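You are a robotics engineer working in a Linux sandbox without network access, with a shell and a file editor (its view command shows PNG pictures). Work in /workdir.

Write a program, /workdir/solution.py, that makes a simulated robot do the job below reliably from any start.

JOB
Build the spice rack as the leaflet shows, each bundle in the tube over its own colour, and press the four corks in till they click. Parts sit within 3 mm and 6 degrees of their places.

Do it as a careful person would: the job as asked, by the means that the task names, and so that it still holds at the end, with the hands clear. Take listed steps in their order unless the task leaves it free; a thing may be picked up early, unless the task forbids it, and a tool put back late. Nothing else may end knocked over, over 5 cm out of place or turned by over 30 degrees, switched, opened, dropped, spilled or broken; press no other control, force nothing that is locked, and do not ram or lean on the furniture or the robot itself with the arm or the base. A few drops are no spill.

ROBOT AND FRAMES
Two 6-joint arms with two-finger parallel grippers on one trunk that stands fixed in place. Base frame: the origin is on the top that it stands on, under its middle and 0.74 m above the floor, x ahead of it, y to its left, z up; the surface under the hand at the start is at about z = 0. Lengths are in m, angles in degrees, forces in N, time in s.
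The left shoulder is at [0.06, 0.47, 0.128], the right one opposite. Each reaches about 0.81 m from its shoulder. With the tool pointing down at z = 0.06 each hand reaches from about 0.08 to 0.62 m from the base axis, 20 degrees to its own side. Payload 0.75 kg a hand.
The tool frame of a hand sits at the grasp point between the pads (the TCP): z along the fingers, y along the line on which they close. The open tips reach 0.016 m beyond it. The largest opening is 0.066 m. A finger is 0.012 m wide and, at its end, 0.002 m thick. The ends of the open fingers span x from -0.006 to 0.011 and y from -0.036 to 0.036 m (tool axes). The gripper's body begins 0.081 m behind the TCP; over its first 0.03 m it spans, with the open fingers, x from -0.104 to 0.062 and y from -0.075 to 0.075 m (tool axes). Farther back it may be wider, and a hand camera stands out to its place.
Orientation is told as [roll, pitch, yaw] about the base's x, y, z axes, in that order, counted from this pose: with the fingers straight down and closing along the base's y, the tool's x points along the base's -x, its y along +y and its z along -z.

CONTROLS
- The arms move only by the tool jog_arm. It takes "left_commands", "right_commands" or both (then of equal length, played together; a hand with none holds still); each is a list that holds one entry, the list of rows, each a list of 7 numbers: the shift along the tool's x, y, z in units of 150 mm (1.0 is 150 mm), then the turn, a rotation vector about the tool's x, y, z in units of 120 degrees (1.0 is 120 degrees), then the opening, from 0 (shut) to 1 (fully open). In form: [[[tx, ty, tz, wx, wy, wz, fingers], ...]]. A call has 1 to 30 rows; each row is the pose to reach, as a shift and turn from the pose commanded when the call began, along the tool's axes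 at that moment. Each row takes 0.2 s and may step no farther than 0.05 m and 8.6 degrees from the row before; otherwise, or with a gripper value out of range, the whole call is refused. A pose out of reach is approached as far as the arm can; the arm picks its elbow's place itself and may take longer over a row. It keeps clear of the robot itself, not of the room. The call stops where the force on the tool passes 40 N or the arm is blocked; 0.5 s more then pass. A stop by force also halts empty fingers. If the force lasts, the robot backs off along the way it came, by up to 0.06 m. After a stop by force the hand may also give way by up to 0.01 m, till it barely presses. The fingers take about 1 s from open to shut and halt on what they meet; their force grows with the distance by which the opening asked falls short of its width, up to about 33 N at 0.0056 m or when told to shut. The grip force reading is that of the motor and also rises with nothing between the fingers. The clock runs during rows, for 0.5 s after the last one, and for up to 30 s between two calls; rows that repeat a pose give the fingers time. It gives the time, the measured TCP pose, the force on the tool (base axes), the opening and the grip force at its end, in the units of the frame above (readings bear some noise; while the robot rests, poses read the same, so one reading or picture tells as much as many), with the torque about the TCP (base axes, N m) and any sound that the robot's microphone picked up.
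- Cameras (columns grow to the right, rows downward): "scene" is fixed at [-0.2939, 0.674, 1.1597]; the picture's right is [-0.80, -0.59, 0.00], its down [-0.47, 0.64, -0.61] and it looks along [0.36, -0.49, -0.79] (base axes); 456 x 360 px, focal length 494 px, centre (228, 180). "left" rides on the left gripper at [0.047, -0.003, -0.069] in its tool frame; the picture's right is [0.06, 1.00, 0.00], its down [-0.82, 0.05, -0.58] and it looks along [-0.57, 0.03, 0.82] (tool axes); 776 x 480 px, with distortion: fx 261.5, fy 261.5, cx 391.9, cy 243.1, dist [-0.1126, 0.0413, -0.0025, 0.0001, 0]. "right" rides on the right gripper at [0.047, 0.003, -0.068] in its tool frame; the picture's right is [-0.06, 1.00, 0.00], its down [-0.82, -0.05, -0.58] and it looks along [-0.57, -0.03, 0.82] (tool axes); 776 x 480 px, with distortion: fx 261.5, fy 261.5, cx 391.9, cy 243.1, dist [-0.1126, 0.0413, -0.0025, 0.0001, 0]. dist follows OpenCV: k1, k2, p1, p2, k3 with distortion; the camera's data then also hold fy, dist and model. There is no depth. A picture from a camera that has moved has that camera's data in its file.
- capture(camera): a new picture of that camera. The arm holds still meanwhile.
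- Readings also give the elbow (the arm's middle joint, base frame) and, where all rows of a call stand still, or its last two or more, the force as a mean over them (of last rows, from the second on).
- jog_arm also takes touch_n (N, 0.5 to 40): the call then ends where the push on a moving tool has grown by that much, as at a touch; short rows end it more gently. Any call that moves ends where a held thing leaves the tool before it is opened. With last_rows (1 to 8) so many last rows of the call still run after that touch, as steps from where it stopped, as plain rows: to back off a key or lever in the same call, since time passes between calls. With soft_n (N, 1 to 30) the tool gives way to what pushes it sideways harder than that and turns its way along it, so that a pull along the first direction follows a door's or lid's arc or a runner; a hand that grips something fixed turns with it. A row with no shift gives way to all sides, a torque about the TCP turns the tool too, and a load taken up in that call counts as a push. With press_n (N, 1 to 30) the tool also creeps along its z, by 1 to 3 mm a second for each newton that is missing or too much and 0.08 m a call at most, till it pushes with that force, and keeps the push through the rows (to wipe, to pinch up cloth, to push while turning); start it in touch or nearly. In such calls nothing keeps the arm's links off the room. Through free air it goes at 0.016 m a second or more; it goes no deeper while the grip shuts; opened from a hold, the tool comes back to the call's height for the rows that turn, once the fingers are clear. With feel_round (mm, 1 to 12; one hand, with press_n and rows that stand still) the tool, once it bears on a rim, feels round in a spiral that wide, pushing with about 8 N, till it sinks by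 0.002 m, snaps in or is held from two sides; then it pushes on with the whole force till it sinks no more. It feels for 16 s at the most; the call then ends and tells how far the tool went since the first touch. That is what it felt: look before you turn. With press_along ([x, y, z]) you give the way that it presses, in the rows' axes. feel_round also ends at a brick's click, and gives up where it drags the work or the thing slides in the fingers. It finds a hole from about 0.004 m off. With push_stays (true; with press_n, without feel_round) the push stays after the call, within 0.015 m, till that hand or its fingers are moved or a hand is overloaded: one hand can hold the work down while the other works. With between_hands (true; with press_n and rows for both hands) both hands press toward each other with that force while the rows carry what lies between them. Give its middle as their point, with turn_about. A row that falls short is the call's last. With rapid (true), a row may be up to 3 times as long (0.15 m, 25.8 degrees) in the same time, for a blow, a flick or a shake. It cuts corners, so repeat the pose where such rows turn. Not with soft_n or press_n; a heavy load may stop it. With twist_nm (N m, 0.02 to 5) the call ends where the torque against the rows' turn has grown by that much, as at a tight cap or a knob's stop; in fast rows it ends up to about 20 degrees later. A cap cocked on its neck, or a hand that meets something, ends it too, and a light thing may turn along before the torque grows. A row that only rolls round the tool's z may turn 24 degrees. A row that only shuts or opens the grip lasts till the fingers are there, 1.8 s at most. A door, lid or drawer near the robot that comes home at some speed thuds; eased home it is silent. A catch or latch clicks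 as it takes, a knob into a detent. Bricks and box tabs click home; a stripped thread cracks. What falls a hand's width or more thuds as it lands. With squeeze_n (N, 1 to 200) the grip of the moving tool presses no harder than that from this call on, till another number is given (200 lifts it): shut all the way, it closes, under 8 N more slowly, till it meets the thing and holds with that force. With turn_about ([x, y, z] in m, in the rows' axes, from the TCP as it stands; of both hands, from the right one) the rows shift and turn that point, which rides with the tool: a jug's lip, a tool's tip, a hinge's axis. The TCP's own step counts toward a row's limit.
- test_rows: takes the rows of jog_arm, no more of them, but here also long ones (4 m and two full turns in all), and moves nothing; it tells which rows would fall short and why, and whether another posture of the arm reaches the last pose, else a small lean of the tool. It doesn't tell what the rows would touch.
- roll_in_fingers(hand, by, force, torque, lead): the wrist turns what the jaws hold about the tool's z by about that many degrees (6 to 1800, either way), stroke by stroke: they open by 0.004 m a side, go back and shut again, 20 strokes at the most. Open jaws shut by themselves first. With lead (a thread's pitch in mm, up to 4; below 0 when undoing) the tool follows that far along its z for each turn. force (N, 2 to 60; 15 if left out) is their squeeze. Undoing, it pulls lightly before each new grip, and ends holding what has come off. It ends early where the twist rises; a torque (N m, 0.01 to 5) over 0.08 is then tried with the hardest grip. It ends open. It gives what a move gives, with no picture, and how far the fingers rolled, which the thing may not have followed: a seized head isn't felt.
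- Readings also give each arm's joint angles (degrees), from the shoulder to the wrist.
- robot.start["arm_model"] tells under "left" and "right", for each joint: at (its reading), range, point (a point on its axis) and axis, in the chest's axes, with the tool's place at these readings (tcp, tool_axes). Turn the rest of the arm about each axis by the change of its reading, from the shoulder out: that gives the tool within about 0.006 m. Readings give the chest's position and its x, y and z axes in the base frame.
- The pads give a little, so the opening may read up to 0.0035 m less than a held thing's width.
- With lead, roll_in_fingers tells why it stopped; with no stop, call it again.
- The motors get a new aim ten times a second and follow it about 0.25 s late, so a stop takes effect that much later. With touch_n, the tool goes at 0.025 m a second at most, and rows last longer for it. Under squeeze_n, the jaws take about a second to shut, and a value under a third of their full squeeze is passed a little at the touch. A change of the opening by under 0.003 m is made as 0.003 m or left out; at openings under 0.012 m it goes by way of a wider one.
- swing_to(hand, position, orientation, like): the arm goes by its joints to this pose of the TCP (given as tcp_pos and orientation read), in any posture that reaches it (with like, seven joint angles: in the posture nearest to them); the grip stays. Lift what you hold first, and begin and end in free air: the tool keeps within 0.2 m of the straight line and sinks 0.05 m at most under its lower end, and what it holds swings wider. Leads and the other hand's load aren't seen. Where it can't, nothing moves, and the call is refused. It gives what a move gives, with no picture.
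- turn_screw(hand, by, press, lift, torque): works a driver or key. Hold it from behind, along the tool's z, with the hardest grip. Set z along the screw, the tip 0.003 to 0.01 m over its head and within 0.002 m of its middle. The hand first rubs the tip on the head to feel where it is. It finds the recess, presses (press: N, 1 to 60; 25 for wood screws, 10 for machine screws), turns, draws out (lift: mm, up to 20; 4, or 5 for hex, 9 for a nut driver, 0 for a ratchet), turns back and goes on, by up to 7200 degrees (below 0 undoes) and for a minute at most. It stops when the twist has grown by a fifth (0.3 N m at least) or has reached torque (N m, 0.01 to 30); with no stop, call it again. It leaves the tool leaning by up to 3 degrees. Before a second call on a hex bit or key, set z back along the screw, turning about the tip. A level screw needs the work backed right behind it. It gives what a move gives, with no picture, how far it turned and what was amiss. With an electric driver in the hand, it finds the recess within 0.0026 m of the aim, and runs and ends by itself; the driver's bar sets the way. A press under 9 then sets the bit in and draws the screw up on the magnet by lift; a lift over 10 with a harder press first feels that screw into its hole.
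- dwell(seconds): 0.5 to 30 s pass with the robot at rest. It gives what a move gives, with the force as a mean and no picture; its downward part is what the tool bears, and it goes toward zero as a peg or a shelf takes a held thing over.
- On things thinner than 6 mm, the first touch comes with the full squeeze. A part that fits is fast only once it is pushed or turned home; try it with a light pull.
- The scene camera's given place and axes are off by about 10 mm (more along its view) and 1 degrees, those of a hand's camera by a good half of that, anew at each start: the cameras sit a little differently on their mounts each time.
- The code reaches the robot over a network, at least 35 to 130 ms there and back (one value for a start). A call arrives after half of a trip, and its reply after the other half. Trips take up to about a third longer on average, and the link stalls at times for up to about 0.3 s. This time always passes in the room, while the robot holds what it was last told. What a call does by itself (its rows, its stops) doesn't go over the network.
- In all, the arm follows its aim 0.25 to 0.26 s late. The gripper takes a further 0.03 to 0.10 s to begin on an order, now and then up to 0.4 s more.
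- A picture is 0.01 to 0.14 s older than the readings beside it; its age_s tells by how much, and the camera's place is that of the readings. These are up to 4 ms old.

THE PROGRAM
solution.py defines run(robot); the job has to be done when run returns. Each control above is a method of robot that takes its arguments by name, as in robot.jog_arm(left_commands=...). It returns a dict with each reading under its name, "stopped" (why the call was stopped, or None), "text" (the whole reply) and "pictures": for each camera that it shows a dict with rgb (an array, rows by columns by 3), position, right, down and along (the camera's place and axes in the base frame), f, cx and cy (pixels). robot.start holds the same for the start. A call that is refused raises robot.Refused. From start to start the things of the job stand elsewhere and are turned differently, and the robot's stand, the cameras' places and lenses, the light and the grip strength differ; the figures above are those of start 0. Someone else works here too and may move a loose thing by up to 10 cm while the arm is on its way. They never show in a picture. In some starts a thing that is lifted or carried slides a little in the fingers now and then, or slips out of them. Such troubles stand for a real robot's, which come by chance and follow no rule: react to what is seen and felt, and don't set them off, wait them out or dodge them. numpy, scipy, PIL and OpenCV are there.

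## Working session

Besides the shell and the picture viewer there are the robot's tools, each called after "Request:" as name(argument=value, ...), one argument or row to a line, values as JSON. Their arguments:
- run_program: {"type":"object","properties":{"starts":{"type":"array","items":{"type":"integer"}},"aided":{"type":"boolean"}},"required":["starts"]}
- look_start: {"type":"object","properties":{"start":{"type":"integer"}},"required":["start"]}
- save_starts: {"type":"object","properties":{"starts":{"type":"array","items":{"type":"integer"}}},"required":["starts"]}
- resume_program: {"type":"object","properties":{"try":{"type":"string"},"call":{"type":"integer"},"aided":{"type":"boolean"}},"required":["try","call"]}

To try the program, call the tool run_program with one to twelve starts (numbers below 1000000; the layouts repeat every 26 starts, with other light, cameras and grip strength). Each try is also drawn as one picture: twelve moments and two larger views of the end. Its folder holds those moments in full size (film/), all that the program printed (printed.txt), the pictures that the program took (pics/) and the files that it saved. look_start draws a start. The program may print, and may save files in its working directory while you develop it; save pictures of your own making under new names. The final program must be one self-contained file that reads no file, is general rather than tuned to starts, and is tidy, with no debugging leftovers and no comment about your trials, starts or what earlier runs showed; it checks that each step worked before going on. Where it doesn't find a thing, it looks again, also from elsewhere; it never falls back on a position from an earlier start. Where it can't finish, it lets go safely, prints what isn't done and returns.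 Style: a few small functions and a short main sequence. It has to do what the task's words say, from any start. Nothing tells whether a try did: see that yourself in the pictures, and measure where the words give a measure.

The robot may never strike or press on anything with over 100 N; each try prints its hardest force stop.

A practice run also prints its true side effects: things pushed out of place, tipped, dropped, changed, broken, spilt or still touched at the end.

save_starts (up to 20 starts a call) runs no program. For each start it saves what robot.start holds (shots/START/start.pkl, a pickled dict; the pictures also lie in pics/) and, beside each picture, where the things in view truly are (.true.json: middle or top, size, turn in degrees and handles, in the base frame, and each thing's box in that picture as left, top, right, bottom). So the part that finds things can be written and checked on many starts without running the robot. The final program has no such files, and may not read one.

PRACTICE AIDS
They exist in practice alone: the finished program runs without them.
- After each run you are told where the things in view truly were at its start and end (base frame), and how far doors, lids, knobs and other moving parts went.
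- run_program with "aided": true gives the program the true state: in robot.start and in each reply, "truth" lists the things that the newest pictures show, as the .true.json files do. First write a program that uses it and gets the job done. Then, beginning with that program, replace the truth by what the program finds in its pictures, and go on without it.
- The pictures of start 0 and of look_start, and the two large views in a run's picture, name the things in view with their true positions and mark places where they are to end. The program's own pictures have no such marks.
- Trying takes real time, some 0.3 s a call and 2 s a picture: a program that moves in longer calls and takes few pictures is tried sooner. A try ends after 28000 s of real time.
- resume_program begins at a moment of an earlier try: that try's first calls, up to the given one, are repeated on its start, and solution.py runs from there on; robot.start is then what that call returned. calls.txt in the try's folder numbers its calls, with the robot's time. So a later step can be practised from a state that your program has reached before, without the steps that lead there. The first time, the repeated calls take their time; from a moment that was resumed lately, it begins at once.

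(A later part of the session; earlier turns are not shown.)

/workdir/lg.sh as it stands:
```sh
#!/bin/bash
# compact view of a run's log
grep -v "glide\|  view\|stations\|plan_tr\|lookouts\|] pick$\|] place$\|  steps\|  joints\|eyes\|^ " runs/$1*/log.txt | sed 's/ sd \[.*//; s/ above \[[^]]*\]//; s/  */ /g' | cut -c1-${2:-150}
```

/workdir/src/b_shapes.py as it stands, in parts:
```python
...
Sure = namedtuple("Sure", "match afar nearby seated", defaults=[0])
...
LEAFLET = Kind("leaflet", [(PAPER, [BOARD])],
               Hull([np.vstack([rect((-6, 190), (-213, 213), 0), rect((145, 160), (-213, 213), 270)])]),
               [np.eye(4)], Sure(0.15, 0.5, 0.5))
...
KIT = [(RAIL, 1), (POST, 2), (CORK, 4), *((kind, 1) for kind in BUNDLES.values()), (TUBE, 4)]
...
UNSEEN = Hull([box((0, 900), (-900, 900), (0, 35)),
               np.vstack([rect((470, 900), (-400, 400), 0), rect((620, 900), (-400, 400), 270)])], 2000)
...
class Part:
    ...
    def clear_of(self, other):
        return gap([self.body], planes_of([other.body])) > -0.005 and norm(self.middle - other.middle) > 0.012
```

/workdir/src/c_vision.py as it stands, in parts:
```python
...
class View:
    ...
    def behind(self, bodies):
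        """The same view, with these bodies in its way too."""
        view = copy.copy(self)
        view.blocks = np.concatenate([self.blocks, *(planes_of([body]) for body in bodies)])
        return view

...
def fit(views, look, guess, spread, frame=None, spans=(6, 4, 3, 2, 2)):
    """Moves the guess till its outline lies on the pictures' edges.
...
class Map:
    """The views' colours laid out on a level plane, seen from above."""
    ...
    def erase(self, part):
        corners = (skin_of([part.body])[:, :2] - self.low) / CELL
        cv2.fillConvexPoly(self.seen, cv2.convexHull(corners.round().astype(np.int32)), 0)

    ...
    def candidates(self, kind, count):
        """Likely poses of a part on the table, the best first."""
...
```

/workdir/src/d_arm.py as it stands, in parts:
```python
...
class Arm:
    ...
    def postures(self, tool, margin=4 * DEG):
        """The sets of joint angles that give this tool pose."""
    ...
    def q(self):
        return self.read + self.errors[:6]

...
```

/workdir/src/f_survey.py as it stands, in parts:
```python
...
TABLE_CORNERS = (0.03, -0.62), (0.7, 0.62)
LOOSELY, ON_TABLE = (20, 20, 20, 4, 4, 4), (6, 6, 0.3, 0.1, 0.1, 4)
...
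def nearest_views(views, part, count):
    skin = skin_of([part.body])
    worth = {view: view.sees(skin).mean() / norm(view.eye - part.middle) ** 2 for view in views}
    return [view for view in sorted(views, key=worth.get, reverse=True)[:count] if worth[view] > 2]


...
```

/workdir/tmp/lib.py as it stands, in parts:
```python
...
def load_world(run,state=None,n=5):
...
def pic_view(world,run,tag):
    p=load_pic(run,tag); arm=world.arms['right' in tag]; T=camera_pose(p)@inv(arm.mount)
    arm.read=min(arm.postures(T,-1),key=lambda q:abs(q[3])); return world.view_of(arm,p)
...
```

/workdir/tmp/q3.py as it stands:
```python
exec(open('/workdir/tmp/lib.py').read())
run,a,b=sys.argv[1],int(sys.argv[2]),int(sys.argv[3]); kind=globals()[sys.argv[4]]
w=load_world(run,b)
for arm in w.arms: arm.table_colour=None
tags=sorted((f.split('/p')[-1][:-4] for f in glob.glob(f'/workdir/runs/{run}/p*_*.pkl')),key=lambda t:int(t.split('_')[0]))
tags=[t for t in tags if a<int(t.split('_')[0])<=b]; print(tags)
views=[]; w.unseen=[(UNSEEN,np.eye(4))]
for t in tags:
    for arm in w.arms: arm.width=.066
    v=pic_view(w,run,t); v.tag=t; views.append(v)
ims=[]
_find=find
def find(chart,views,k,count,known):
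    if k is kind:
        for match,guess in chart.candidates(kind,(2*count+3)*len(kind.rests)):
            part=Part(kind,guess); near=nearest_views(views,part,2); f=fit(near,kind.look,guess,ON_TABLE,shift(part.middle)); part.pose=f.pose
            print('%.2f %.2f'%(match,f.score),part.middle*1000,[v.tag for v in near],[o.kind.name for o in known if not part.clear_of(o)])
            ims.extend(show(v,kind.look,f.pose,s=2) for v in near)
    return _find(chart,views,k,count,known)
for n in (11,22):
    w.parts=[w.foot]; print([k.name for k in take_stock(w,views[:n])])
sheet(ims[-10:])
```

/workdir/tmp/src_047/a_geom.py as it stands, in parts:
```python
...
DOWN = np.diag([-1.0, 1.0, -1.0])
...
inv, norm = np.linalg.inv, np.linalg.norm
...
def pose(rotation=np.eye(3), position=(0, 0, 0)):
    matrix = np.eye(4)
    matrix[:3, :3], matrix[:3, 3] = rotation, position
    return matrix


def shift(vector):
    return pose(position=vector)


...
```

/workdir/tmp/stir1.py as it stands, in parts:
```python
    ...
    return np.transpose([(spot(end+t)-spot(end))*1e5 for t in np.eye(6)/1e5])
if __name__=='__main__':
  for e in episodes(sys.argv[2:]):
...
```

Request:
run_program(
  starts=[52,53,55,57,59,60,61,63,65,66,67,68],
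)

```text
start 52: the program ran to its end; ended at 1649 s after 928 calls; force stops 1, the hardest at 40 N; side effects: none; picture: runs/049_start52/film.png
truly, at the start (base frame, m): basalt foot middle [0.407, 0.076, 0.017], turned 79.0 degrees; rack post middle [0.327, 0.371, 0.011], turned -18.0 degrees; rack post middle [0.325, -0.322, 0.011], turned -96.0 degrees; rack rail middle [0.2, 0.365, 0.008], turned -92.0 degrees; spice tube middle [0.266, -0.236, 0.013], turned 94.0 degrees; spice tube middle [0.265, -0.19, 0.013], turned 90.0 degrees; spice tube middle [0.261, -0.14, 0.013], turned 91.0 degrees; spice tube middle [0.447, -0.226, 0.013], turned 91.0 degrees; vanilla bundle middle [0.255, -0.28, 0.008], turned 90.0 degrees; cinnamon bundle middle [0.432, -0.096, 0.008], turned 100.0 degrees; lemongrass bundle middle [0.43, -0.179, 0.008], turned 95.0 degrees; vetiver bundle middle [0.415, -0.28, 0.008], turned 90.0 degrees; tube cork middle [0.288, -0.423, 0.013], turned 30.0 degrees; tube cork middle [0.572, -0.316, 0.013], turned 51.0 degrees; tube cork middle [0.299, 0.253, 0.013], turned -159.0 degrees; tube cork middle [0.281, -0.047, 0.013], turned -81.0 degrees
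truly, at the end (base frame, m): basalt foot middle [0.407, 0.076, 0.017], turned 79.0 degrees; rack post middle [0.427, 0.184, 0.063], turned 46.0 degrees; rack post middle [0.387, -0.033, 0.063], turned 136.0 degrees; rack rail middle [0.407, 0.075, 0.101], turned 79.0 degrees; spice tube middle [0.403, 0.053, 0.093], turned 127.0 degrees; spice tube middle [0.395, 0.008, 0.093], turned -179.0 degrees; spice tube middle [0.411, 0.098, 0.093], turned 113.0 degrees; spice tube middle [0.42, 0.143, 0.093], turned 129.0 degrees; vanilla bundle middle [0.397, 0.008, 0.085], turned -178.0 degrees; cinnamon bundle middle [0.404, 0.051, 0.085], turned 5.0 degrees; lemongrass bundle middle [0.409, 0.098, 0.085], turned -40.0 degrees; vetiver bundle middle [0.42, 0.145, 0.085], turned 147.0 degrees; tube cork middle [0.395, 0.008, 0.174], turned -135.0 degrees; tube cork middle [0.411, 0.098, 0.174], turned -135.0 degrees; tube cork middle [0.42, 0.143, 0.174], turned -63.0 degrees; tube cork middle [0.403, 0.053, 0.174], turned -111.0 degrees
The rack is built and all four corks have clicked.

start 53: the program ran to its end; ended at 1650 s after 980 calls; force stops 2, the hardest at 40 N; side effects: none; picture: runs/049_start53/film.png
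truly, at the start (base frame, m): basalt foot middle [0.295, -0.025, 0.017], turned 73.0 degrees; rack post middle [0.248, 0.225, 0.011], turned 6.0 degrees; rack post middle [0.184, -0.369, 0.011], turned -99.0 degrees; rack rail middle [0.144, 0.151, 0.008], turned -81.0 degrees; spice tube middle [0.207, -0.291, 0.013], turned 88.0 degrees; spice tube middle [0.215, -0.24, 0.013], turned 90.0 degrees; spice tube middle [0.215, -0.2, 0.013], turned 90.0 degrees; spice tube middle [0.41, -0.282, 0.013], turned 87.0 degrees; vanilla bundle middle [0.205, -0.33, 0.008], turned 90.0 degrees; cinnamon bundle middle [0.383, -0.189, 0.008], turned 90.0 degrees; lemongrass bundle middle [0.385, -0.23, 0.008], turned 90.0 degrees; vetiver bundle middle [0.414, -0.355, 0.008], turned 61.0 degrees; tube cork middle [0.169, -0.129, 0.013], turned 134.0 degrees; tube cork middle [0.528, -0.322, 0.013], turned 121.0 degrees; tube cork middle [0.188, 0.324, 0.013], turned -144.0 degrees; tube cork middle [0.353, 0.173, 0.013], turned 1.0 degrees
truly, at the end (base frame, m): basalt foot middle [0.295, -0.025, 0.017], turned 73.0 degrees; rack post middle [0.327, 0.08, 0.063], turned 25.0 degrees; rack post middle [0.262, -0.131, 0.063], turned 152.0 degrees; rack rail middle [0.295, -0.025, 0.101], turned 73.0 degrees; spice tube middle [0.316, 0.04, 0.093], turned -141.0 degrees; spice tube middle [0.288, -0.047, 0.093], turned -114.0 degrees; spice tube middle [0.274, -0.091, 0.093], turned -122.0 degrees; spice tube middle [0.302, -0.003, 0.093], turned 69.0 degrees; vanilla bundle middle [0.276, -0.091, 0.085], turned -138.0 degrees; cinnamon bundle middle [0.289, -0.046, 0.085], turned -113.0 degrees; lemongrass bundle middle [0.302, -0.005, 0.085], turned 54.0 degrees;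 vetiver bundle middle [0.317, 0.041, 0.085], turned -177.0 degrees; tube cork middle [0.274, -0.091, 0.174], turned -8.0 degrees; tube cork middle [0.288, -0.047, 0.174], turned 81.0 degrees; tube cork middle [0.302, -0.003, 0.174], turned -29.0 degrees; tube cork middle [0.316, 0.04, 0.174], turned -12.0 degrees
Setback: the tube is not in the fingers.
Setback: the tube is not in the fingers.
The rack is built and all four corks have clicked.

start 55: the program ran to its end; ended at 1820 s after 1028 calls; force stops 1, the hardest at 40 N; side effects: none; picture: runs/049_start55/film.png
truly, at the start (base frame, m): basalt foot middle [0.31, 0.018, 0.017], turned -108.0 degrees; rack post middle [0.298, 0.305, 0.011], turned 0.0 degrees; rack post middle [0.275, -0.362, 0.011], turned -91.0 degrees; rack rail middle [0.209, 0.329, 0.008], turned -93.0 degrees; spice tube middle [0.265, -0.28, 0.013], turned 90.0 degrees; spice tube middle [0.265, -0.24, 0.013], turned 90.0 degrees; spice tube middle [0.201, -0.174, 0.013], turned 83.0 degrees; spice tube middle [0.469, -0.279, 0.013], turned 98.0 degrees; vanilla bundle middle [0.249, -0.325, 0.008], turned 88.0 degrees; cinnamon bundle middle [0.421, -0.173, 0.008], turned 102.0 degrees; lemongrass bundle middle [0.435, -0.23, 0.008], turned 90.0 degrees; vetiver bundle middle [0.418, -0.335, 0.008], turned 84.0 degrees; tube cork middle [0.396, -0.433, 0.013], turned 91.0 degrees; tube cork middle [0.543, -0.347, 0.013], turned 114.0 degrees; tube cork middle [0.381, 0.214, 0.013], turned 44.0 degrees; tube cork middle [0.448, -0.078, 0.013], turned 174.0 degrees
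truly, at the end (base frame, m): basalt foot middle [0.31, 0.018, 0.017], turned -108.0 degrees; rack post middle [0.344, 0.123, 0.063], turned 36.0 degrees; rack post middle [0.276, -0.087, 0.063], turned 172.0 degrees; rack rail middle [0.31, 0.018, 0.101], turned 72.0 degrees; spice tube middle [0.317, 0.04, 0.093], turned -132.0 degrees; spice tube middle [0.332, 0.084, 0.093], turned -155.0 degrees; spice tube middle [0.289, -0.047, 0.093], turned -125.0 degrees; spice tube middle [0.303, -0.003, 0.093], turned 86.0 degrees; vanilla bundle middle [0.333, 0.083, 0.085], turned -142.0 degrees; cinnamon bundle middle [0.318, 0.04, 0.085], turned -174.0 degrees; lemongrass bundle middle [0.305, -0.002, 0.085], turned 69.0 degrees; vetiver bundle middle [0.287, -0.048, 0.085], turned -109.0 degrees; tube cork middle [0.303, -0.003, 0.174], turned 48.0 degrees; tube cork middle [0.332, 0.084, 0.174], turned 129.0 degrees; tube cork middle [0.317, 0.04, 0.174], turned 128.0 degrees; tube cork middle [0.289, -0.047, 0.174], turned -119.0 degrees
Setback: the left arm was stopped on its way.
Setback: the left arm was stopped on its way.
The rack is built and all four corks have clicked.

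start 57: the program ran to its end; ended at 1592 s after 994 calls; force stops 0; side effects: none; picture: runs/049_start57/film.png
truly, at the start (base frame, m): basalt foot middle [0.298, -0.024, 0.017], turned -90.0 degrees; rack post middle [0.222, 0.263, 0.011], turned 19.0 degrees; rack post middle [0.231, -0.408, 0.011], turned -127.0 degrees; rack rail middle [0.328, 0.302, 0.008], turned 78.0 degrees; spice tube middle [0.215, -0.28, 0.013], turned 90.0 degrees; spice tube middle [0.215, -0.24, 0.013], turned 90.0 degrees; spice tube middle [0.2, -0.191, 0.013], turned 92.0 degrees; spice tube middle [0.395, -0.28, 0.013], turned 90.0 degrees; vanilla bundle middle [0.194, -0.326, 0.008], turned 82.0 degrees; cinnamon bundle middle [0.378, -0.2, 0.008], turned 91.0 degrees; lemongrass bundle middle [0.385, -0.236, 0.008], turned 88.0 degrees; vetiver bundle middle [0.384, -0.334, 0.008], turned 85.0 degrees; tube cork middle [0.32, -0.427, 0.013], turned 164.0 degrees; tube cork middle [0.49, -0.339, 0.013], turned 28.0 degrees; tube cork middle [0.404, 0.051, 0.013], turned 105.0 degrees; tube cork middle [0.213, 0.012, 0.013], turned -54.0 degrees
truly, at the end (base frame, m): basalt foot middle [0.298, -0.024, 0.017], turned -90.0 degrees; rack post middle [0.297, 0.086, 0.063], turned 39.0 degrees; rack post middle [0.231, -0.408, 0.011], turned -127.0 degrees; rack rail middle [0.328, 0.302, 0.008], turned 78.0 degrees; spice tube middle [0.215, -0.28, 0.013], turned 90.0 degrees; spice tube middle [0.215, -0.24, 0.013], turned 90.0 degrees; spice tube middle [0.2, -0.191, 0.013], turned 92.0 degrees; spice tube middle [0.395, -0.28, 0.013], turned 90.0 degrees; vanilla bundle middle [0.194, -0.326, 0.008], turned 82.0 degrees; cinnamon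 bundle middle [0.378, -0.2, 0.008], turned 91.0 degrees; lemongrass bundle middle [0.385, -0.236, 0.008], turned 88.0 degrees; vetiver bundle middle [0.384, -0.334, 0.008], turned 85.0 degrees; tube cork middle [0.32, -0.427, 0.013], turned 164.0 degrees; tube cork middle [0.49, -0.339, 0.013], turned 28.0 degrees; tube cork middle [0.199, 0.281, 0.013], turned 135.0 degrees; tube cork middle [0.213, 0.012, 0.013], turned -54.0 degrees
Setback: no post can be taken.
Setback: no post can be taken.
Setback: no post can be taken.
Setback: no post can be taken.
Setback: no post can be taken.
Setback: no post can be taken.
Setback: no post can be taken.
Setback: no post can be taken.
Setback: no post can be taken.
Setback: no post can be taken.
Setback: no post can be taken.
Setback: no post can be taken.
Setback: no post can be taken.
Not done: the rack still lacks post, rail, tube, tube, tube, tube, vanilla bundle, cinnamon bundle, lemongrass bundle, vetiver bundle, cork, cork, cork, cork.

start 59: the program ran to its end; ended at 1469 s after 854 calls; force stops 1, the hardest at 40 N; side effects: none; picture: runs/049_start59/film.png
truly, at the start (base frame, m): basalt foot middle [0.302, 0.034, 0.017], turned 23.0 degrees; rack post middle [0.339, 0.345, 0.011], turned 2.0 degrees; rack post middle [0.317, -0.335, 0.011], turned 105.0 degrees; rack rail middle [0.195, 0.383, 0.008], turned -90.0 degrees; spice tube middle [0.264, -0.237, 0.013], turned 90.0 degrees; spice tube middle [0.265, -0.19, 0.013], turned 90.0 degrees; spice tube middle [0.238, -0.12, 0.013], turned 91.0 degrees; spice tube middle [0.442, -0.237, 0.013], turned 95.0 degrees; vanilla bundle middle [0.263, -0.279, 0.008], turned 90.0 degrees; cinnamon bundle middle [0.432, -0.124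, 0.008], turned 85.0 degrees; lemongrass bundle middle [0.435, -0.18, 0.008], turned 90.0 degrees; vetiver bundle middle [0.465, -0.297, 0.008], turned 98.0 degrees; tube cork middle [0.323, -0.481, 0.013], turned 144.0 degrees; tube cork middle [0.584, -0.283, 0.013], turned 110.0 degrees; tube cork middle [0.414, 0.224, 0.013], turned -114.0 degrees; tube cork middle [0.254, 0.249, 0.013], turned 154.0 degrees
truly, at the end (base frame, m): basalt foot middle [0.302, 0.034, 0.017], turned 23.0 degrees; rack post middle [0.403, 0.078, 0.063], turned 35.0 degrees; rack post middle [0.201, -0.009, 0.063], turned 169.0 degrees; rack rail middle [0.302, 0.034, 0.101], turned 23.0 degrees; spice tube middle [0.282, 0.025, 0.093], turned -175.0 degrees; spice tube middle [0.323, 0.043, 0.093], turned -171.0 degrees; spice tube middle [0.366, 0.061, 0.093], turned -157.0 degrees; spice tube middle [0.239, 0.007, 0.093], turned -173.0 degrees; vanilla bundle middle [0.238, 0.009, 0.085], turned -126.0 degrees; cinnamon bundle middle [0.283, 0.027, 0.085], turned 43.0 degrees; lemongrass bundle middle [0.324, 0.046, 0.085], turned 20.0 degrees; vetiver bundle middle [0.366, 0.059, 0.085], turned 23.0 degrees; tube cork middle [0.282, 0.025, 0.174], turned 62.0 degrees; tube cork middle [0.366, 0.061, 0.174], turned 90.0 degrees; tube cork middle [0.239, 0.007, 0.174], turned 11.0 degrees; tube cork middle [0.323, 0.043, 0.174], turned -81.0 degrees
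The rack is built and all four corks have clicked.

start 60: the program ran to its end; ended at 1632 s after 935 calls; force stops 0; side effects: none; picture: runs/049_start60/film.png
truly, at the start (base frame, m): basalt foot middle [0.381, -0.024, 0.017], turned -75.0 degrees; rack post middle [0.362, 0.303, 0.011], turned -20.0 degrees; rack post middle [0.279, -0.419, 0.011], turned 120.0 degrees; rack rail middle [0.224, 0.07, 0.008], turned -106.0 degrees; spice tube middle [0.217, -0.286, 0.013], turned 91.0 degrees; spice tube middle [0.265, -0.24, 0.013], turned 90.0 degrees; spice tube middle [0.24, -0.194, 0.013], turned 89.0 degrees; spice tube middle [0.443, -0.288, 0.013], turned 91.0 degrees; vanilla bundle middle [0.201, -0.341, 0.008], turned 105.0 degrees; cinnamon bundle middle [0.435, -0.19, 0.008], turned 90.0 degrees; lemongrass bundle middle [0.436, -0.232, 0.008], turned 94.0 degrees; vetiver bundle middle [0.415, -0.33, 0.008], turned 90.0 degrees; tube cork middle [0.511, -0.392, 0.013], turned 63.0 degrees; tube cork middle [0.553, -0.288, 0.013], turned -90.0 degrees; tube cork middle [0.392, 0.174, 0.013], turned -143.0 degrees; tube cork middle [0.336, 0.178, 0.013], turned 24.0 degrees
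truly, at the end (base frame, m): basalt foot middle [0.381, -0.024, 0.017], turned -75.0 degrees; rack post middle [0.352, 0.082, 0.063], turned 139.0 degrees; rack rail middle [0.381, -0.024, 0.101], turned -75.0 degrees; spice tube middle [0.375, -0.002, 0.093], turned 123.0 degrees; spice tube middle [0.363, 0.042, 0.093], turned 122.0 degrees; spice tube middle [0.387, -0.046, 0.093], turned 121.0 degrees; spice tube middle [0.4, -0.09, 0.093], turned 120.0 degrees; vanilla bundle middle [0.365, 0.041, 0.085], turned 140.0 degrees; cinnamon bundle middle [0.376, -0.004, 0.085], turned 8.0 degrees; lemongrass bundle middle [0.387, -0.045, 0.085], turned 2.0 degrees; vetiver bundle middle [0.4, -0.09, 0.085], turned 30.0 degrees; tube cork middle [0.387, -0.046, 0.174], turned 56.0 degrees; tube cork middle [0.4, -0.09, 0.174], turned -84.0 degrees; tube cork middle [0.363, 0.042, 0.174], turned -31.0 degrees; tube cork middle [0.375, -0.002, 0.174], turned 80.0 degrees
Setback: the post is no longer where it lay.
Setback: the post cannot be made out in the fingers.
The rack is built and all four corks have clicked.

start 61: the program ran to its end; ended at 1790 s after 1043 calls; force stops 0; side effects: none; picture: runs/049_start61/film.png
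truly, at the start (base frame, m): basalt foot middle [0.294, 0.067, 0.017], turned 85.0 degrees; rack post middle [0.371, 0.423, 0.011], turned -17.0 degrees; rack post middle [0.231, -0.297, 0.011], turned -119.0 degrees; rack rail middle [0.21, 0.445, 0.008], turned -90.0 degrees; spice tube middle [0.265, -0.18, 0.013], turned 90.0 degrees; spice tube middle [0.265, -0.14, 0.013], turned 90.0 degrees; spice tube middle [0.265, -0.1, 0.013], turned 90.0 degrees; spice tube middle [0.444, -0.19, 0.013], turned 88.0 degrees; vanilla bundle middle [0.261, -0.221, 0.008], turned 93.0 degrees; cinnamon bundle middle [0.432, -0.075, 0.008], turned 87.0 degrees; lemongrass bundle middle [0.438, -0.129, 0.008], turned 90.0 degrees; vetiver bundle middle [0.433, -0.232, 0.008], turned 89.0 degrees; tube cork middle [0.357, -0.34, 0.013], turned -166.0 degrees; tube cork middle [0.573, -0.236, 0.013], turned -3.0 degrees; tube cork middle [0.401, 0.005, 0.013], turned -142.0 degrees; tube cork middle [0.325, 0.239, 0.013], turned -87.0 degrees
truly, at the end (base frame, m): basalt foot middle [0.294, 0.067, 0.017], turned 85.0 degrees; rack post middle [0.304, 0.177, 0.063], turned 118.0 degrees; rack post middle [0.284, -0.042, 0.063], turned 161.0 degrees; rack rail middle [0.294, 0.068, 0.101], turned 85.0 degrees; spice tube middle [0.296, 0.09, 0.093], turned 131.0 degrees; spice tube middle [0.292, 0.045, 0.093], turned 171.0 degrees; spice tube middle [0.288, -0.001, 0.093], turned 142.0 degrees; spice tube middle [0.3, 0.136, 0.093], turned 118.0 degrees; vanilla bundle middle [0.285, -0.001, 0.085], turned -146.0 degrees; cinnamon bundle middle [0.291, 0.046, 0.085], turned -137.0 degrees; lemongrass bundle middle [0.295, 0.091, 0.085], turned -57.0 degrees; vetiver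 bundle middle [0.3, 0.137, 0.085], turned -81.0 degrees; tube cork middle [0.296, 0.09, 0.174], turned 23.0 degrees; tube cork middle [0.288, -0.001, 0.174], turned -8.0 degrees; tube cork middle [0.292, 0.045, 0.174], turned -169.0 degrees; tube cork middle [0.3, 0.136, 0.174], turned -35.0 degrees
Setback: the tube is not in the fingers.
Setback: the tube could not be gripped.
Setback: the tube is no longer where it stood.
The tube is not on the table, so it is taken to be in its seat.
The rack is built and all four corks have clicked.

start 63: the program ran to its end; ended at 1600 s after 963 calls; force stops 1, the hardest at 40 N; side effects: none; picture: runs/049_start63/film.png
truly, at the start (base frame, m): basalt foot middle [0.327, 0.018, 0.017], turned -88.0 degrees; rack post middle [0.211, 0.338, 0.011], turned 30.0 degrees; rack post middle [0.256, -0.361, 0.011], turned -121.0 degrees; rack rail middle [0.407, 0.32, 0.008], turned 120.0 degrees; spice tube middle [0.212, -0.237, 0.013], turned 87.0 degrees; spice tube middle [0.265, -0.19, 0.013], turned 90.0 degrees; spice tube middle [0.265, -0.15, 0.013], turned 90.0 degrees; spice tube middle [0.461, -0.238, 0.013], turned 93.0 degrees; vanilla bundle middle [0.245, -0.289, 0.008], turned 93.0 degrees; cinnamon bundle middle [0.435, -0.14, 0.008], turned 90.0 degrees; lemongrass bundle middle [0.445, -0.182, 0.008], turned 97.0 degrees; vetiver bundle middle [0.45, -0.311, 0.008], turned 100.0 degrees; tube cork middle [0.367, -0.409, 0.013], turned -102.0 degrees; tube cork middle [0.586, -0.274, 0.013], turned 136.0 degrees; tube cork middle [0.256, 0.202, 0.013], turned 51.0 degrees; tube cork middle [0.483, 0.021, 0.013], turned 120.0 degrees
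truly, at the end (base frame, m): basalt foot middle [0.327, 0.018, 0.017], turned -88.0 degrees; rack post middle [0.322, 0.127, 0.063], turned -55.0 degrees; rack post middle [0.331, -0.092, 0.063], turned 143.0 degrees; rack rail middle [0.327, 0.018, 0.101], turned 92.0 degrees; spice tube middle [0.324, 0.087, 0.093], turned 128.0 degrees; spice tube middle [0.326, 0.041, 0.093], turned 103.0 degrees; spice tube middle [0.33, -0.051, 0.093], turned 160.0 degrees; spice tube middle [0.328, -0.005, 0.093], turned -117.0 degrees; vanilla bundle middle [0.325, 0.086, 0.085], turned 125.0 degrees; cinnamon bundle middle [0.326, 0.043, 0.085], turned 98.0 degrees; lemongrass bundle middle [0.327, -0.007, 0.085], turned -69.0 degrees; vetiver bundle middle [0.331, -0.049, 0.085], turned 28.0 degrees; tube cork middle [0.33, -0.051, 0.174], turned 136.0 degrees; tube cork middle [0.324, 0.087, 0.174], turned 125.0 degrees; tube cork middle [0.326, 0.041, 0.174], turned 50.0 degrees; tube cork middle [0.328, -0.005, 0.174], turned 107.0 degrees
Setback: the cork could not be gripped.
The rack is built and all four corks have clicked.

start 65: the program ran to its end; ended at 1776 s after 1074 calls; force stops 2, the hardest at 40 N; side effects: none; picture: runs/049_start65/film.png
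truly, at the start (base frame, m): basalt foot middle [0.334, 0.027, 0.017], turned 84.0 degrees; rack post middle [0.275, 0.232, 0.011], turned 28.0 degrees; rack post middle [0.282, -0.329, 0.011], turned -103.0 degrees; rack rail middle [0.196, 0.291, 0.008], turned -90.0 degrees; spice tube middle [0.265, -0.23, 0.013], turned 90.0 degrees; spice tube middle [0.265, -0.19, 0.013], turned 90.0 degrees; spice tube middle [0.268, -0.143, 0.013], turned 87.0 degrees; spice tube middle [0.458, -0.226, 0.013], turned 86.0 degrees; vanilla bundle middle [0.255, -0.28, 0.008], turned 90.0 degrees; cinnamon bundle middle [0.436, -0.142, 0.008], turned 92.0 degrees; lemongrass bundle middle [0.435, -0.18, 0.008], turned 90.0 degrees; vetiver bundle middle [0.418, -0.312, 0.008], turned 103.0 degrees; tube cork middle [0.228, -0.43, 0.013], turned -61.0 degrees; tube cork middle [0.532, -0.282, 0.013], turned -75.0 degrees; tube cork middle [0.312, 0.311, 0.013], turned -178.0 degrees; tube cork middle [0.447, 0.106, 0.013], turned -22.0 degrees
truly, at the end (base frame, m): basalt foot middle [0.334, 0.027, 0.017], turned 84.0 degrees; rack post middle [0.345, 0.136, 0.063], turned 51.0 degrees; rack post middle [0.322, -0.082, 0.063], turned 163.0 degrees; rack rail middle [0.334, 0.027, 0.101], turned 84.0 degrees; spice tube middle [0.332, 0.005, 0.093], turned -153.0 degrees; spice tube middle [0.327, -0.041, 0.093], turned -113.0 degrees; spice tube middle [0.337, 0.05, 0.093], turned -143.0 degrees; spice tube middle [0.341, 0.096, 0.093], turned 142.0 degrees; vanilla bundle middle [0.326, -0.04, 0.085], turned -108.0 degrees; cinnamon bundle middle [0.334, 0.003, 0.085], turned -121.0 degrees; lemongrass bundle middle [0.336, 0.05, 0.085], turned -169.0 degrees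; vetiver bundle middle [0.341, 0.098, 0.085], turned 127.0 degrees; tube cork middle [0.327, -0.041, 0.174], turned 138.0 degrees; tube cork middle [0.332, 0.005, 0.174], turned -41.0 degrees; tube cork middle [0.341, 0.096, 0.174], turned 57.0 degrees; tube cork middle [0.337, 0.05, 0.174], turned -94.0 degrees
Setback: a cork does not click.
The cork is not on the table, so it is taken to be in its seat.
The rack is built and all four corks have clicked.

start 66: the program ran to its end; ended at 1738 s after 1021 calls; force stops 0; side effects: none; picture: runs/049_start66/film.png
truly, at the start (base frame, m): basalt foot middle [0.357, 0.103, 0.017], turned -141.0 degrees; rack post middle [0.283, 0.323, 0.011], turned -7.0 degrees; rack post middle [0.281, -0.271, 0.011], turned -97.0 degrees; rack rail middle [0.198, 0.414, 0.008], turned -98.0 degrees; spice tube middle [0.265, -0.18, 0.013], turned 90.0 degrees; spice tube middle [0.265, -0.14, 0.013], turned 90.0 degrees; spice tube middle [0.236, -0.082, 0.013], turned 103.0 degrees; spice tube middle [0.463, -0.177, 0.013], turned 88.0 degrees; vanilla bundle middle [0.255, -0.23, 0.008], turned 90.0 degrees; cinnamon bundle middle [0.423, -0.062, 0.008], turned 99.0 degrees; lemongrass bundle middle [0.435, -0.13, 0.008], turned 90.0 degrees; vetiver bundle middle [0.415, -0.247, 0.008], turned 114.0 degrees; tube cork middle [0.242, -0.38, 0.013], turned -180.0 degrees; tube cork middle [0.588, -0.23, 0.013], turned -155.0 degrees; tube cork middle [0.351, 0.301, 0.013], turned -63.0 degrees; tube cork middle [0.344, 0.382, 0.013], turned 177.0 degrees
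truly, at the end (base frame, m): basalt foot middle [0.357, 0.103, 0.017], turned -141.0 degrees; rack post middle [0.272, 0.034, 0.063], turned 27.0 degrees; rack post middle [0.442, 0.173, 0.063], turned 59.0 degrees; rack rail middle [0.357, 0.103, 0.101], turned -141.0 degrees; spice tube middle [0.374, 0.118, 0.093], turned -171.0 degrees; spice tube middle [0.41, 0.147, 0.093], turned -175.0 degrees; spice tube middle [0.304, 0.06, 0.093], turned 39.0 degrees; spice tube middle [0.339, 0.089, 0.093], turned -154.0 degrees; vanilla bundle middle [0.41, 0.147, 0.085], turned 46.0 degrees; cinnamon bundle middle [0.374, 0.119, 0.085], turned 40.0 degrees; lemongrass bundle middle [0.341, 0.09, 0.085], turned 28.0 degrees; vetiver bundle middle [0.305, 0.06, 0.085], turned 22.0 degrees; tube cork middle [0.304, 0.06, 0.174], turned -13.0 degrees; tube cork middle [0.41, 0.147, 0.174], turned -92.0 degrees; tube cork middle [0.339, 0.089, 0.174], turned -87.0 degrees; tube cork middle [0.374, 0.118, 0.174], turned -90.0 degrees
Setback: the tube is no longer where it stood.
The tube is not on the table, so it is taken to be in its seat.
The rack is built and all four corks have clicked.

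start 67: the program ran to its end; ended at 1593 s after 942 calls; force stops 1, the hardest at 40 N; side effects: none; picture: runs/049_start67/film.png
truly, at the start (base frame, m): basalt foot middle [0.354, -0.026, 0.017], turned -166.0 degrees; rack post middle [0.272, 0.154, 0.011], turned -2.0 degrees; rack post middle [0.32, -0.451, 0.011], turned 121.0 degrees; rack rail middle [0.19, 0.226, 0.008], turned -98.0 degrees; spice tube middle [0.265, -0.33, 0.013], turned 90.0 degrees; spice tube middle [0.265, -0.29, 0.013], turned 90.0 degrees; spice tube middle [0.258, -0.229, 0.013], turned 92.0 degrees; spice tube middle [0.454, -0.328, 0.013], turned 86.0 degrees; vanilla bundle middle [0.245, -0.376, 0.008], turned 86.0 degrees; cinnamon bundle middle [0.43, -0.204, 0.008], turned 106.0 degrees; lemongrass bundle middle [0.435, -0.28, 0.008], turned 90.0 degrees; vetiver bundle middle [0.421, -0.385, 0.008], turned 91.0 degrees; tube cork middle [0.323, -0.155, 0.013], turned 101.0 degrees; tube cork middle [0.532, -0.423, 0.013], turned -1.0 degrees; tube cork middle [0.381, 0.349, 0.013], turned -20.0 degrees; tube cork middle [0.405, 0.285, 0.013], turned -176.0 degrees
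truly, at the end (base frame, m): basalt foot middle [0.354, -0.026, 0.017], turned -166.0 degrees; rack post middle [0.461, 0.001, 0.063], turned 2.0 degrees; rack post middle [0.247, -0.052, 0.063], turned 70.0 degrees; rack rail middle [0.354, -0.025, 0.101], turned -166.0 degrees; spice tube middle [0.287, -0.042, 0.093], turned 165.0 degrees; spice tube middle [0.332, -0.031, 0.093], turned 178.0 degrees; spice tube middle [0.421, -0.009, 0.093], turned -168.0 degrees; spice tube middle [0.376, -0.02, 0.093], turned -169.0 degrees; vanilla bundle middle [0.422, -0.009, 0.085], turned -168.0 degrees; cinnamon bundle middle [0.377, -0.018, 0.085], turned 40.0 degrees; lemongrass bundle middle [0.333, -0.03, 0.085], turned 156.0 degrees; vetiver bundle middle [0.288, -0.044, 0.085], turned -142.0 degrees; tube cork middle [0.376, -0.02, 0.174], turned 5.0 degrees; tube cork middle [0.287, -0.042, 0.174], turned -35.0 degrees; tube cork middle [0.421, -0.009, 0.174], turned 95.0 degrees; tube cork middle [0.332, -0.031, 0.174], turned -67.0 degrees
Setback: the left arm cannot reach along there.
The rail is not on the table, so it is taken to be in its seat.
Setback: the lemongrass bundle could not be gripped.
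The rack is built and all four corks have clicked.

start 68: the program ran to its end; ended at 1461 s after 828 calls; force stops 1, the hardest at 40 N; side effects: none; picture: runs/049_start68/film.png
truly, at the start (base frame, m): basalt foot middle [0.322, 0.046, 0.017], turned -122.0 degrees; rack post middle [0.259, 0.327, 0.011], turned 3.0 degrees; rack post middle [0.191, -0.324, 0.011], turned 80.0 degrees; rack rail middle [0.191, 0.382, 0.008], turned -94.0 degrees; spice tube middle [0.265, -0.23, 0.013], turned 90.0 degrees; spice tube middle [0.265, -0.19, 0.013], turned 90.0 degrees; spice tube middle [0.233, -0.149, 0.013], turned 90.0 degrees; spice tube middle [0.468, -0.22, 0.013], turned 91.0 degrees; vanilla bundle middle [0.255, -0.28, 0.008], turned 90.0 degrees; cinnamon bundle middle [0.426, -0.127, 0.008], turned 89.0 degrees; lemongrass bundle middle [0.435, -0.18, 0.008], turned 90.0 degrees; vetiver bundle middle [0.442, -0.325, 0.008], turned 68.0 degrees; tube cork middle [0.287, -0.346, 0.013], turned 40.0 degrees; tube cork middle [0.579, -0.299, 0.013], turned 169.0 degrees; tube cork middle [0.36, 0.289, 0.013], turned -114.0 degrees; tube cork middle [0.465, -0.036, 0.013], turned -119.0 degrees
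truly, at the end (base frame, m): basalt foot middle [0.322, 0.046, 0.017], turned -122.0 degrees; rack post middle [0.381, 0.139, 0.063], turned 33.0 degrees; rack post middle [0.264, -0.048, 0.063], turned 159.0 degrees; rack rail middle [0.323, 0.045, 0.101], turned 58.0 degrees; spice tube middle [0.335, 0.065, 0.093], turned -161.0 degrees; spice tube middle [0.359, 0.104, 0.093], turned -163.0 degrees; spice tube middle [0.31, 0.026, 0.093], turned -166.0 degrees; spice tube middle [0.286, -0.013, 0.093], turned 45.0 degrees; vanilla bundle middle [0.359, 0.106, 0.085], turned -168.0 degrees; cinnamon bundle middle [0.336, 0.064, 0.085], turned 59.0 degrees; lemongrass bundle middle [0.31, 0.028, 0.085], turned 31.0 degrees; vetiver bundle middle [0.285, -0.014, 0.085], turned -91.0 degrees; tube cork middle [0.335, 0.065, 0.174], turned -61.0 degrees; tube cork middle [0.286, -0.013, 0.174], turned -143.0 degrees; tube cork middle [0.359, 0.104, 0.174], turned -156.0 degrees; tube cork middle [0.31, 0.026, 0.174], turned -135.0 degrees
The rack is built and all four corks have clicked.
```

```bash
cd /workdir; ./lg.sh 049_start57 230 | grep -v "fit#\|PECK\|stir\|LOWER" | head -30; ls runs/049_start57/state*
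```

```text
[0|0] calibrate
[90|170] misfit [1.2 0.9 0.6 1.1 1. 0.9 1.2 1.3 0.4 0.5 0.7 1.2 0.7 1.3 0.9 1.4 0.9 0.8 1.4] [87 97 84 98 98 89 93 95 85 94 97 93 95 95 83 89 85 88 96] [array([ 1.1, -0.4, 0.2, -2.1, 0. , 0.9]), array([ 0.5, -0. , 0.1, -1. , -1.6,
[90|170] survey
[151|418] foot301,-23 leaf595,-28 rail329,303 post223,263 cork324,-427/1.0 cork494,-338/1.0 cork217,11/1.0 cork407,51/1.0 vani199,-327 cinn382,-199 lemo390,-236 veti388,-335 tube220,-240 tube220,-280 tube399,-279 tube204,-192
[151|418] bundle_order
[151|418] ['vanilla bundle', 'cinnamon bundle', 'lemongrass bundle', 'vetiver bundle']
[151|425] plan post -110 left cost 1.6 open 37 from [222.8 262.7 10. ] toolz [ 5. -8.3 -2.6] toolx [-1.3 2.2 -9.7] grip [-8.1 0. 71.2]
[161|449] REFUSED swing_to it found no way there; nothing moved
[188|508] free_hands
[191|514] follow_foot
[195|518] survey
[256|632] rail329,303 cork494,-338/1.0 cork217,11/1.0 cork324,-427/1.0 cork407,52/1.0 vani199,-327 cinn381,-200 lemo390,-236 veti388,-334 tube219,-240 tube219,-280 tube400,-280 tube204,-191
[256|634] free_hands
[257|644] follow_foot
[260|648] survey
[321|758] rail329,303 cork494,-339/1.0 cork407,52/1.0 cork217,11/1.0 cork325,-427/1.0 vani199,-327 cinn381,-200 lemo390,-236 veti389,-334 tube219,-240 tube219,-280 tube399,-280 tube204,-191
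[321|761] free_hands
[322|771] follow_foot
[325|774] survey
[386|872] rail329,303 cork494,-339/1.0 cork325,-428/1.0 cork216,11/-1.0 cork407,52/1.0 vani199,-326 cinn381,-200 lemo390,-236 veti388,-334 tube219,-240 tube219,-280 tube399,-280 tube204,-192
[386|873] free_hands
[387|882] follow_foot
[390|885] survey
[451|982] rail329,303 cork494,-339/1.0 cork216,11/1.0 cork407,52/1.0 cork325,-427/1.0 vani199,-327 cinn381,-200 lemo390,-236 veti388,-334 tube219,-240 tube219,-281 tube399,-280 tube204,-191
[451|983] free_hands
[452|991] follow_foot
[455|994] survey
[516|1088] rail329,303 cork216,11/1.0 cork494,-338/1.0 cork324,-427/1.0 cork407,51/1.0 vani199,-327 cinn381,-200 lemo390,-236 veti388,-335 tube220,-280 tube219,-240 tube400,-280 tube204,-191
[516|1089] free_hands
[517|1098] follow_foot
runs/049_start57/state_151_survey.pkl
runs/049_start57/state_188_placed.pkl
runs/049_start57/state_256_survey.pkl
runs/049_start57/state_321_survey.pkl
runs/049_start57/state_386_survey.pkl
runs/049_start57/state_451_survey.pkl
runs/049_start57/state_516_survey.pkl
runs/049_start57/state_581_survey.pkl
runs/049_start57/state_646_survey.pkl
runs/049_start57/state_665_placed.pkl
runs/049_start57/state_732_survey.pkl
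runs/049_start57/state_797_survey.pkl
runs/049_start57/state_862_survey.pkl
runs/049_start57/state_927_survey.pkl
runs/049_start57/state_992_survey.pkl
```

View /workdir/runs/049_start57/film.png

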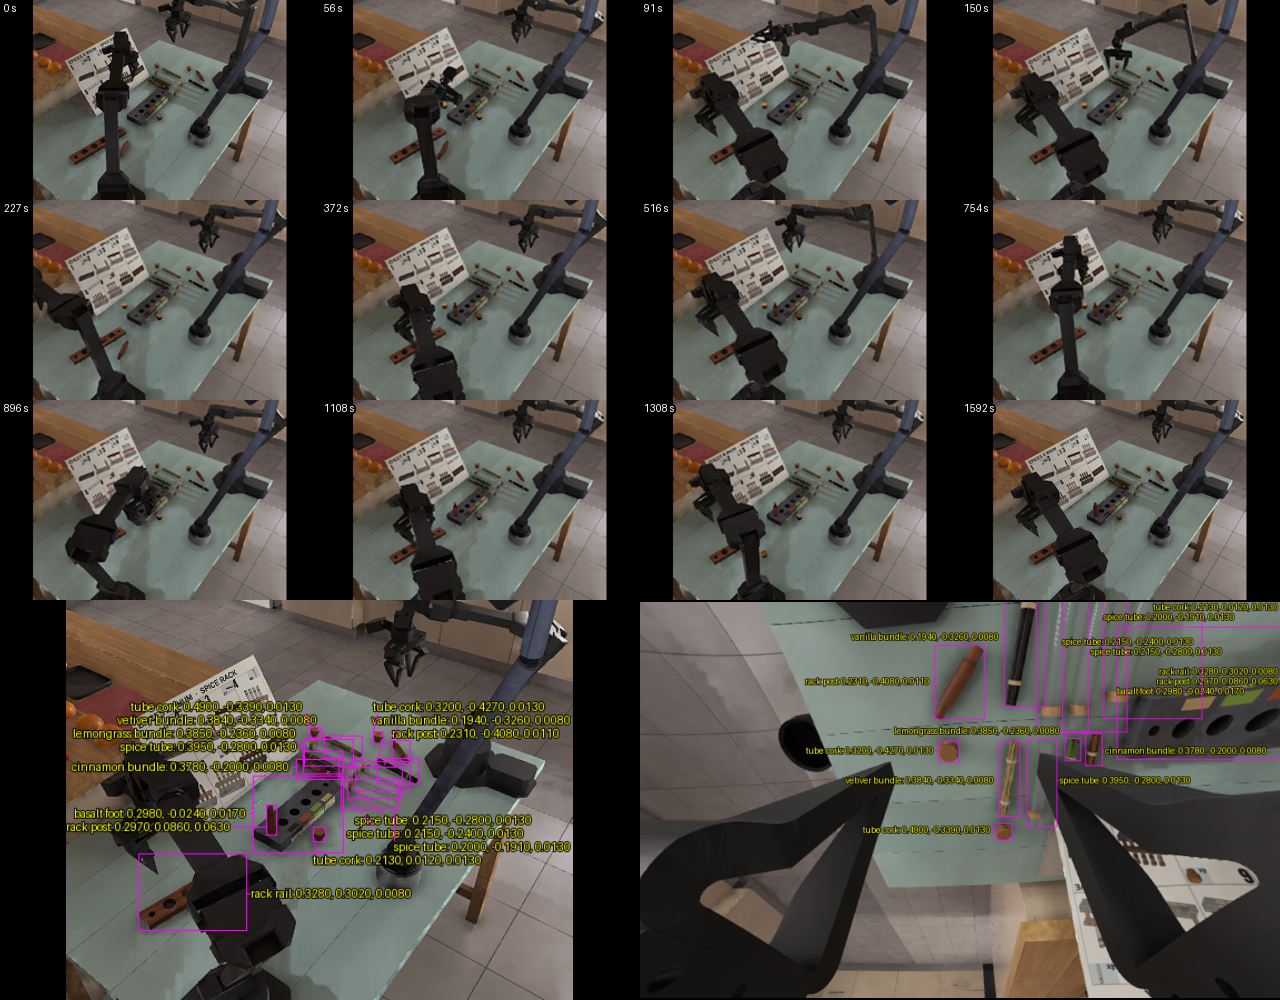

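```bash
cd /workdir; python tmp/q3.py 049_start57 91 151 POST; python tmp/q2.py 049_start57 91 151 "(235,-408)" POST 0.066
```

```text
['093_left', '096_left', '099_left', '102_left', '105_left', '108_right', '111_right', '114_right', '117_right', '120_right', '123_left', '126_left', '129_left', '132_left', '135_left', '139_right', '142_right', '145_right', '148_right', '151_right']
0.62 0.95 [222.38 262.95  10.08] ['123_left', '093_left'] []
0.55 0.35 [ 396.11 -197.92   10.1 ] ['111_right', '108_right'] []
0.54 0.36 [ 364.75 -198.7    10.12] ['111_right', '108_right'] []
['post']
0.61 0.95 [222.38 262.95  10.08] ['123_left', '093_left'] []
0.54 0.38 [ 397.61 -198.25   10.1 ] ['145_right', '111_right'] []
0.53 0.28 [ 364.74 -198.65   10.13] ['111_right', '145_right'] []
['post']
['093_left', '096_left', '099_left', '102_left', '105_left', '108_right', '111_right', '114_right', '117_right', '120_right', '123_left', '126_left', '129_left', '132_left', '135_left', '139_right', '142_right', '145_right', '148_right', '151_right']
best here 0.30576446652412415
colour [ 0.48 -0.14 -0.35  0.01]
```

View /workdir/tmp/m.png

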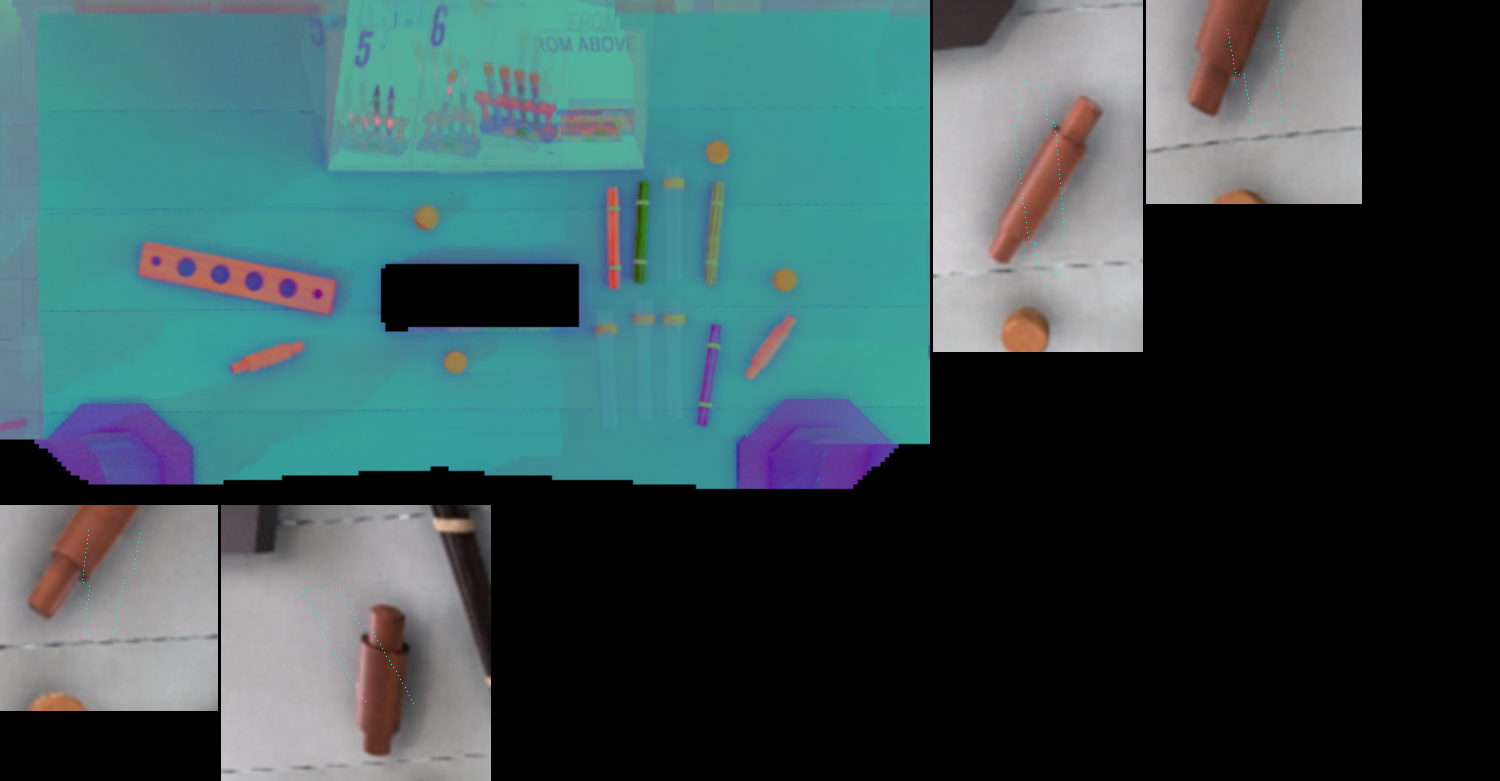

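```bash
cd /workdir; nproc; cat tmp/par.sh; ls -d runs/04[0-9]_* | wc -l; cat > tmp/sv.py <<'E'
exec(open('/workdir/tmp/lib.py').read())
import re,os
def surveys(run):
    L=open(f'/workdir/runs/{run}/log.txt').read()
    starts=[int(m) for m in re.findall(r'\[(\d+)\|\d+\] survey',L)]
    ends=sorted(int(f.split('_')[-2]) for f in glob.glob(f'/workdir/runs/{run}/state_*_survey.pkl'))
    return list(zip(starts,ends))
def views_of(run,a,b,w,first):
    tags=sorted((f.split('/p')[-1][:-4] for f in glob.glob(f'/workdir/runs/{run}/p*_*.pkl')),key=lambda t:int(t.split('_')[0]))
    if first:
        for arm in w.arms: arm.table_colour=None
        w.unseen=[(UNSEEN,np.eye(4))]
    views=[]
    for t in tags:
        if a<int(t.split('_')[0])<=b:
            for arm in w.arms:
                arm.width=.066; arm.read=min(arm.postures(pose(DOWN,(0.25,np.sign(arm.shoulder[1])*.4,.25))),key=lambda q:abs(q[3]))
            v=pic_view(w,run,t); v.tag=t; views.append(v)
    return views
if __name__=='__main__':
    run=sys.argv[1]; out=[]
    for i,(a,b) in enumerate(surveys(run)[:3 if run>'049' else 1]):
        w=load_world(run,b); views=views_of(run,a,b,w,i==0); true=[p for p in w.parts]
        fixed=[p for p in w.parts if p.home]
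        views=[v.behind([p.body for p in fixed if p.kind is not LEAFLET]) for v in views]
        chart=Map(views,0.012,*TABLE_CORNERS)
        for stage in (0,1):
            for kind,count in KIT:
                k=replace(kind,sure=Sure(0.06,0,0))
                for match,guess in chart.candidates(k,(12 if stage==0 else 5)*len(kind.rests)):
                    part=Part(kind,guess); near=nearest_views(views,part,2)
                    if not near: continue
                    same=[p for p in true if p.kind is kind and not p.home and norm((p.middle-part.middle)[:2])<0.012]
                    if stage==0 and not same: continue
                    f=fit(near,kind.look,guess,ON_TABLE,shift(part.middle)); part.pose=f.pose
                    if stage==0 or all(part.clear_of(o) for o in true): out.append((run,i,stage,kind.name,match,f.score,tuple((part.middle*1000).round()),round(guess[2,2],1),id(same[0]) if same else 0))
            for p in true:
                if not p.home: chart.erase(p)
    pickle.dump(out,open(f'/workdir/tmp/sv_{run}.pkl','wb'))
E
cd tmp; time (ls -d ../runs/04[4579]_* | xargs -n1 basename | OMP_NUM_THREADS=1 OPENBLAS_NUM_THREADS=1 timeout 570 xargs -P $(nproc) -n1 python sv.py 2>&1 | tail); ls sv_*.pkl | wc -l
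```

```text
2
#!/bin/bash
# par.sh script: runs it over the 26 layouts on two cores
export OMP_NUM_THREADS=1 OPENBLAS_NUM_THREADS=1
timeout 560 python $1 $(seq 0 12) > o1.txt 2>&1 &
timeout 560 python $1 $(seq 13 25) > o2.txt 2>&1; wait; tail -n 14 o1.txt o2.txt | cut -c1-220
51
36
real	9m30.027s
user	17m1.645s
sys	0m9.191s
```

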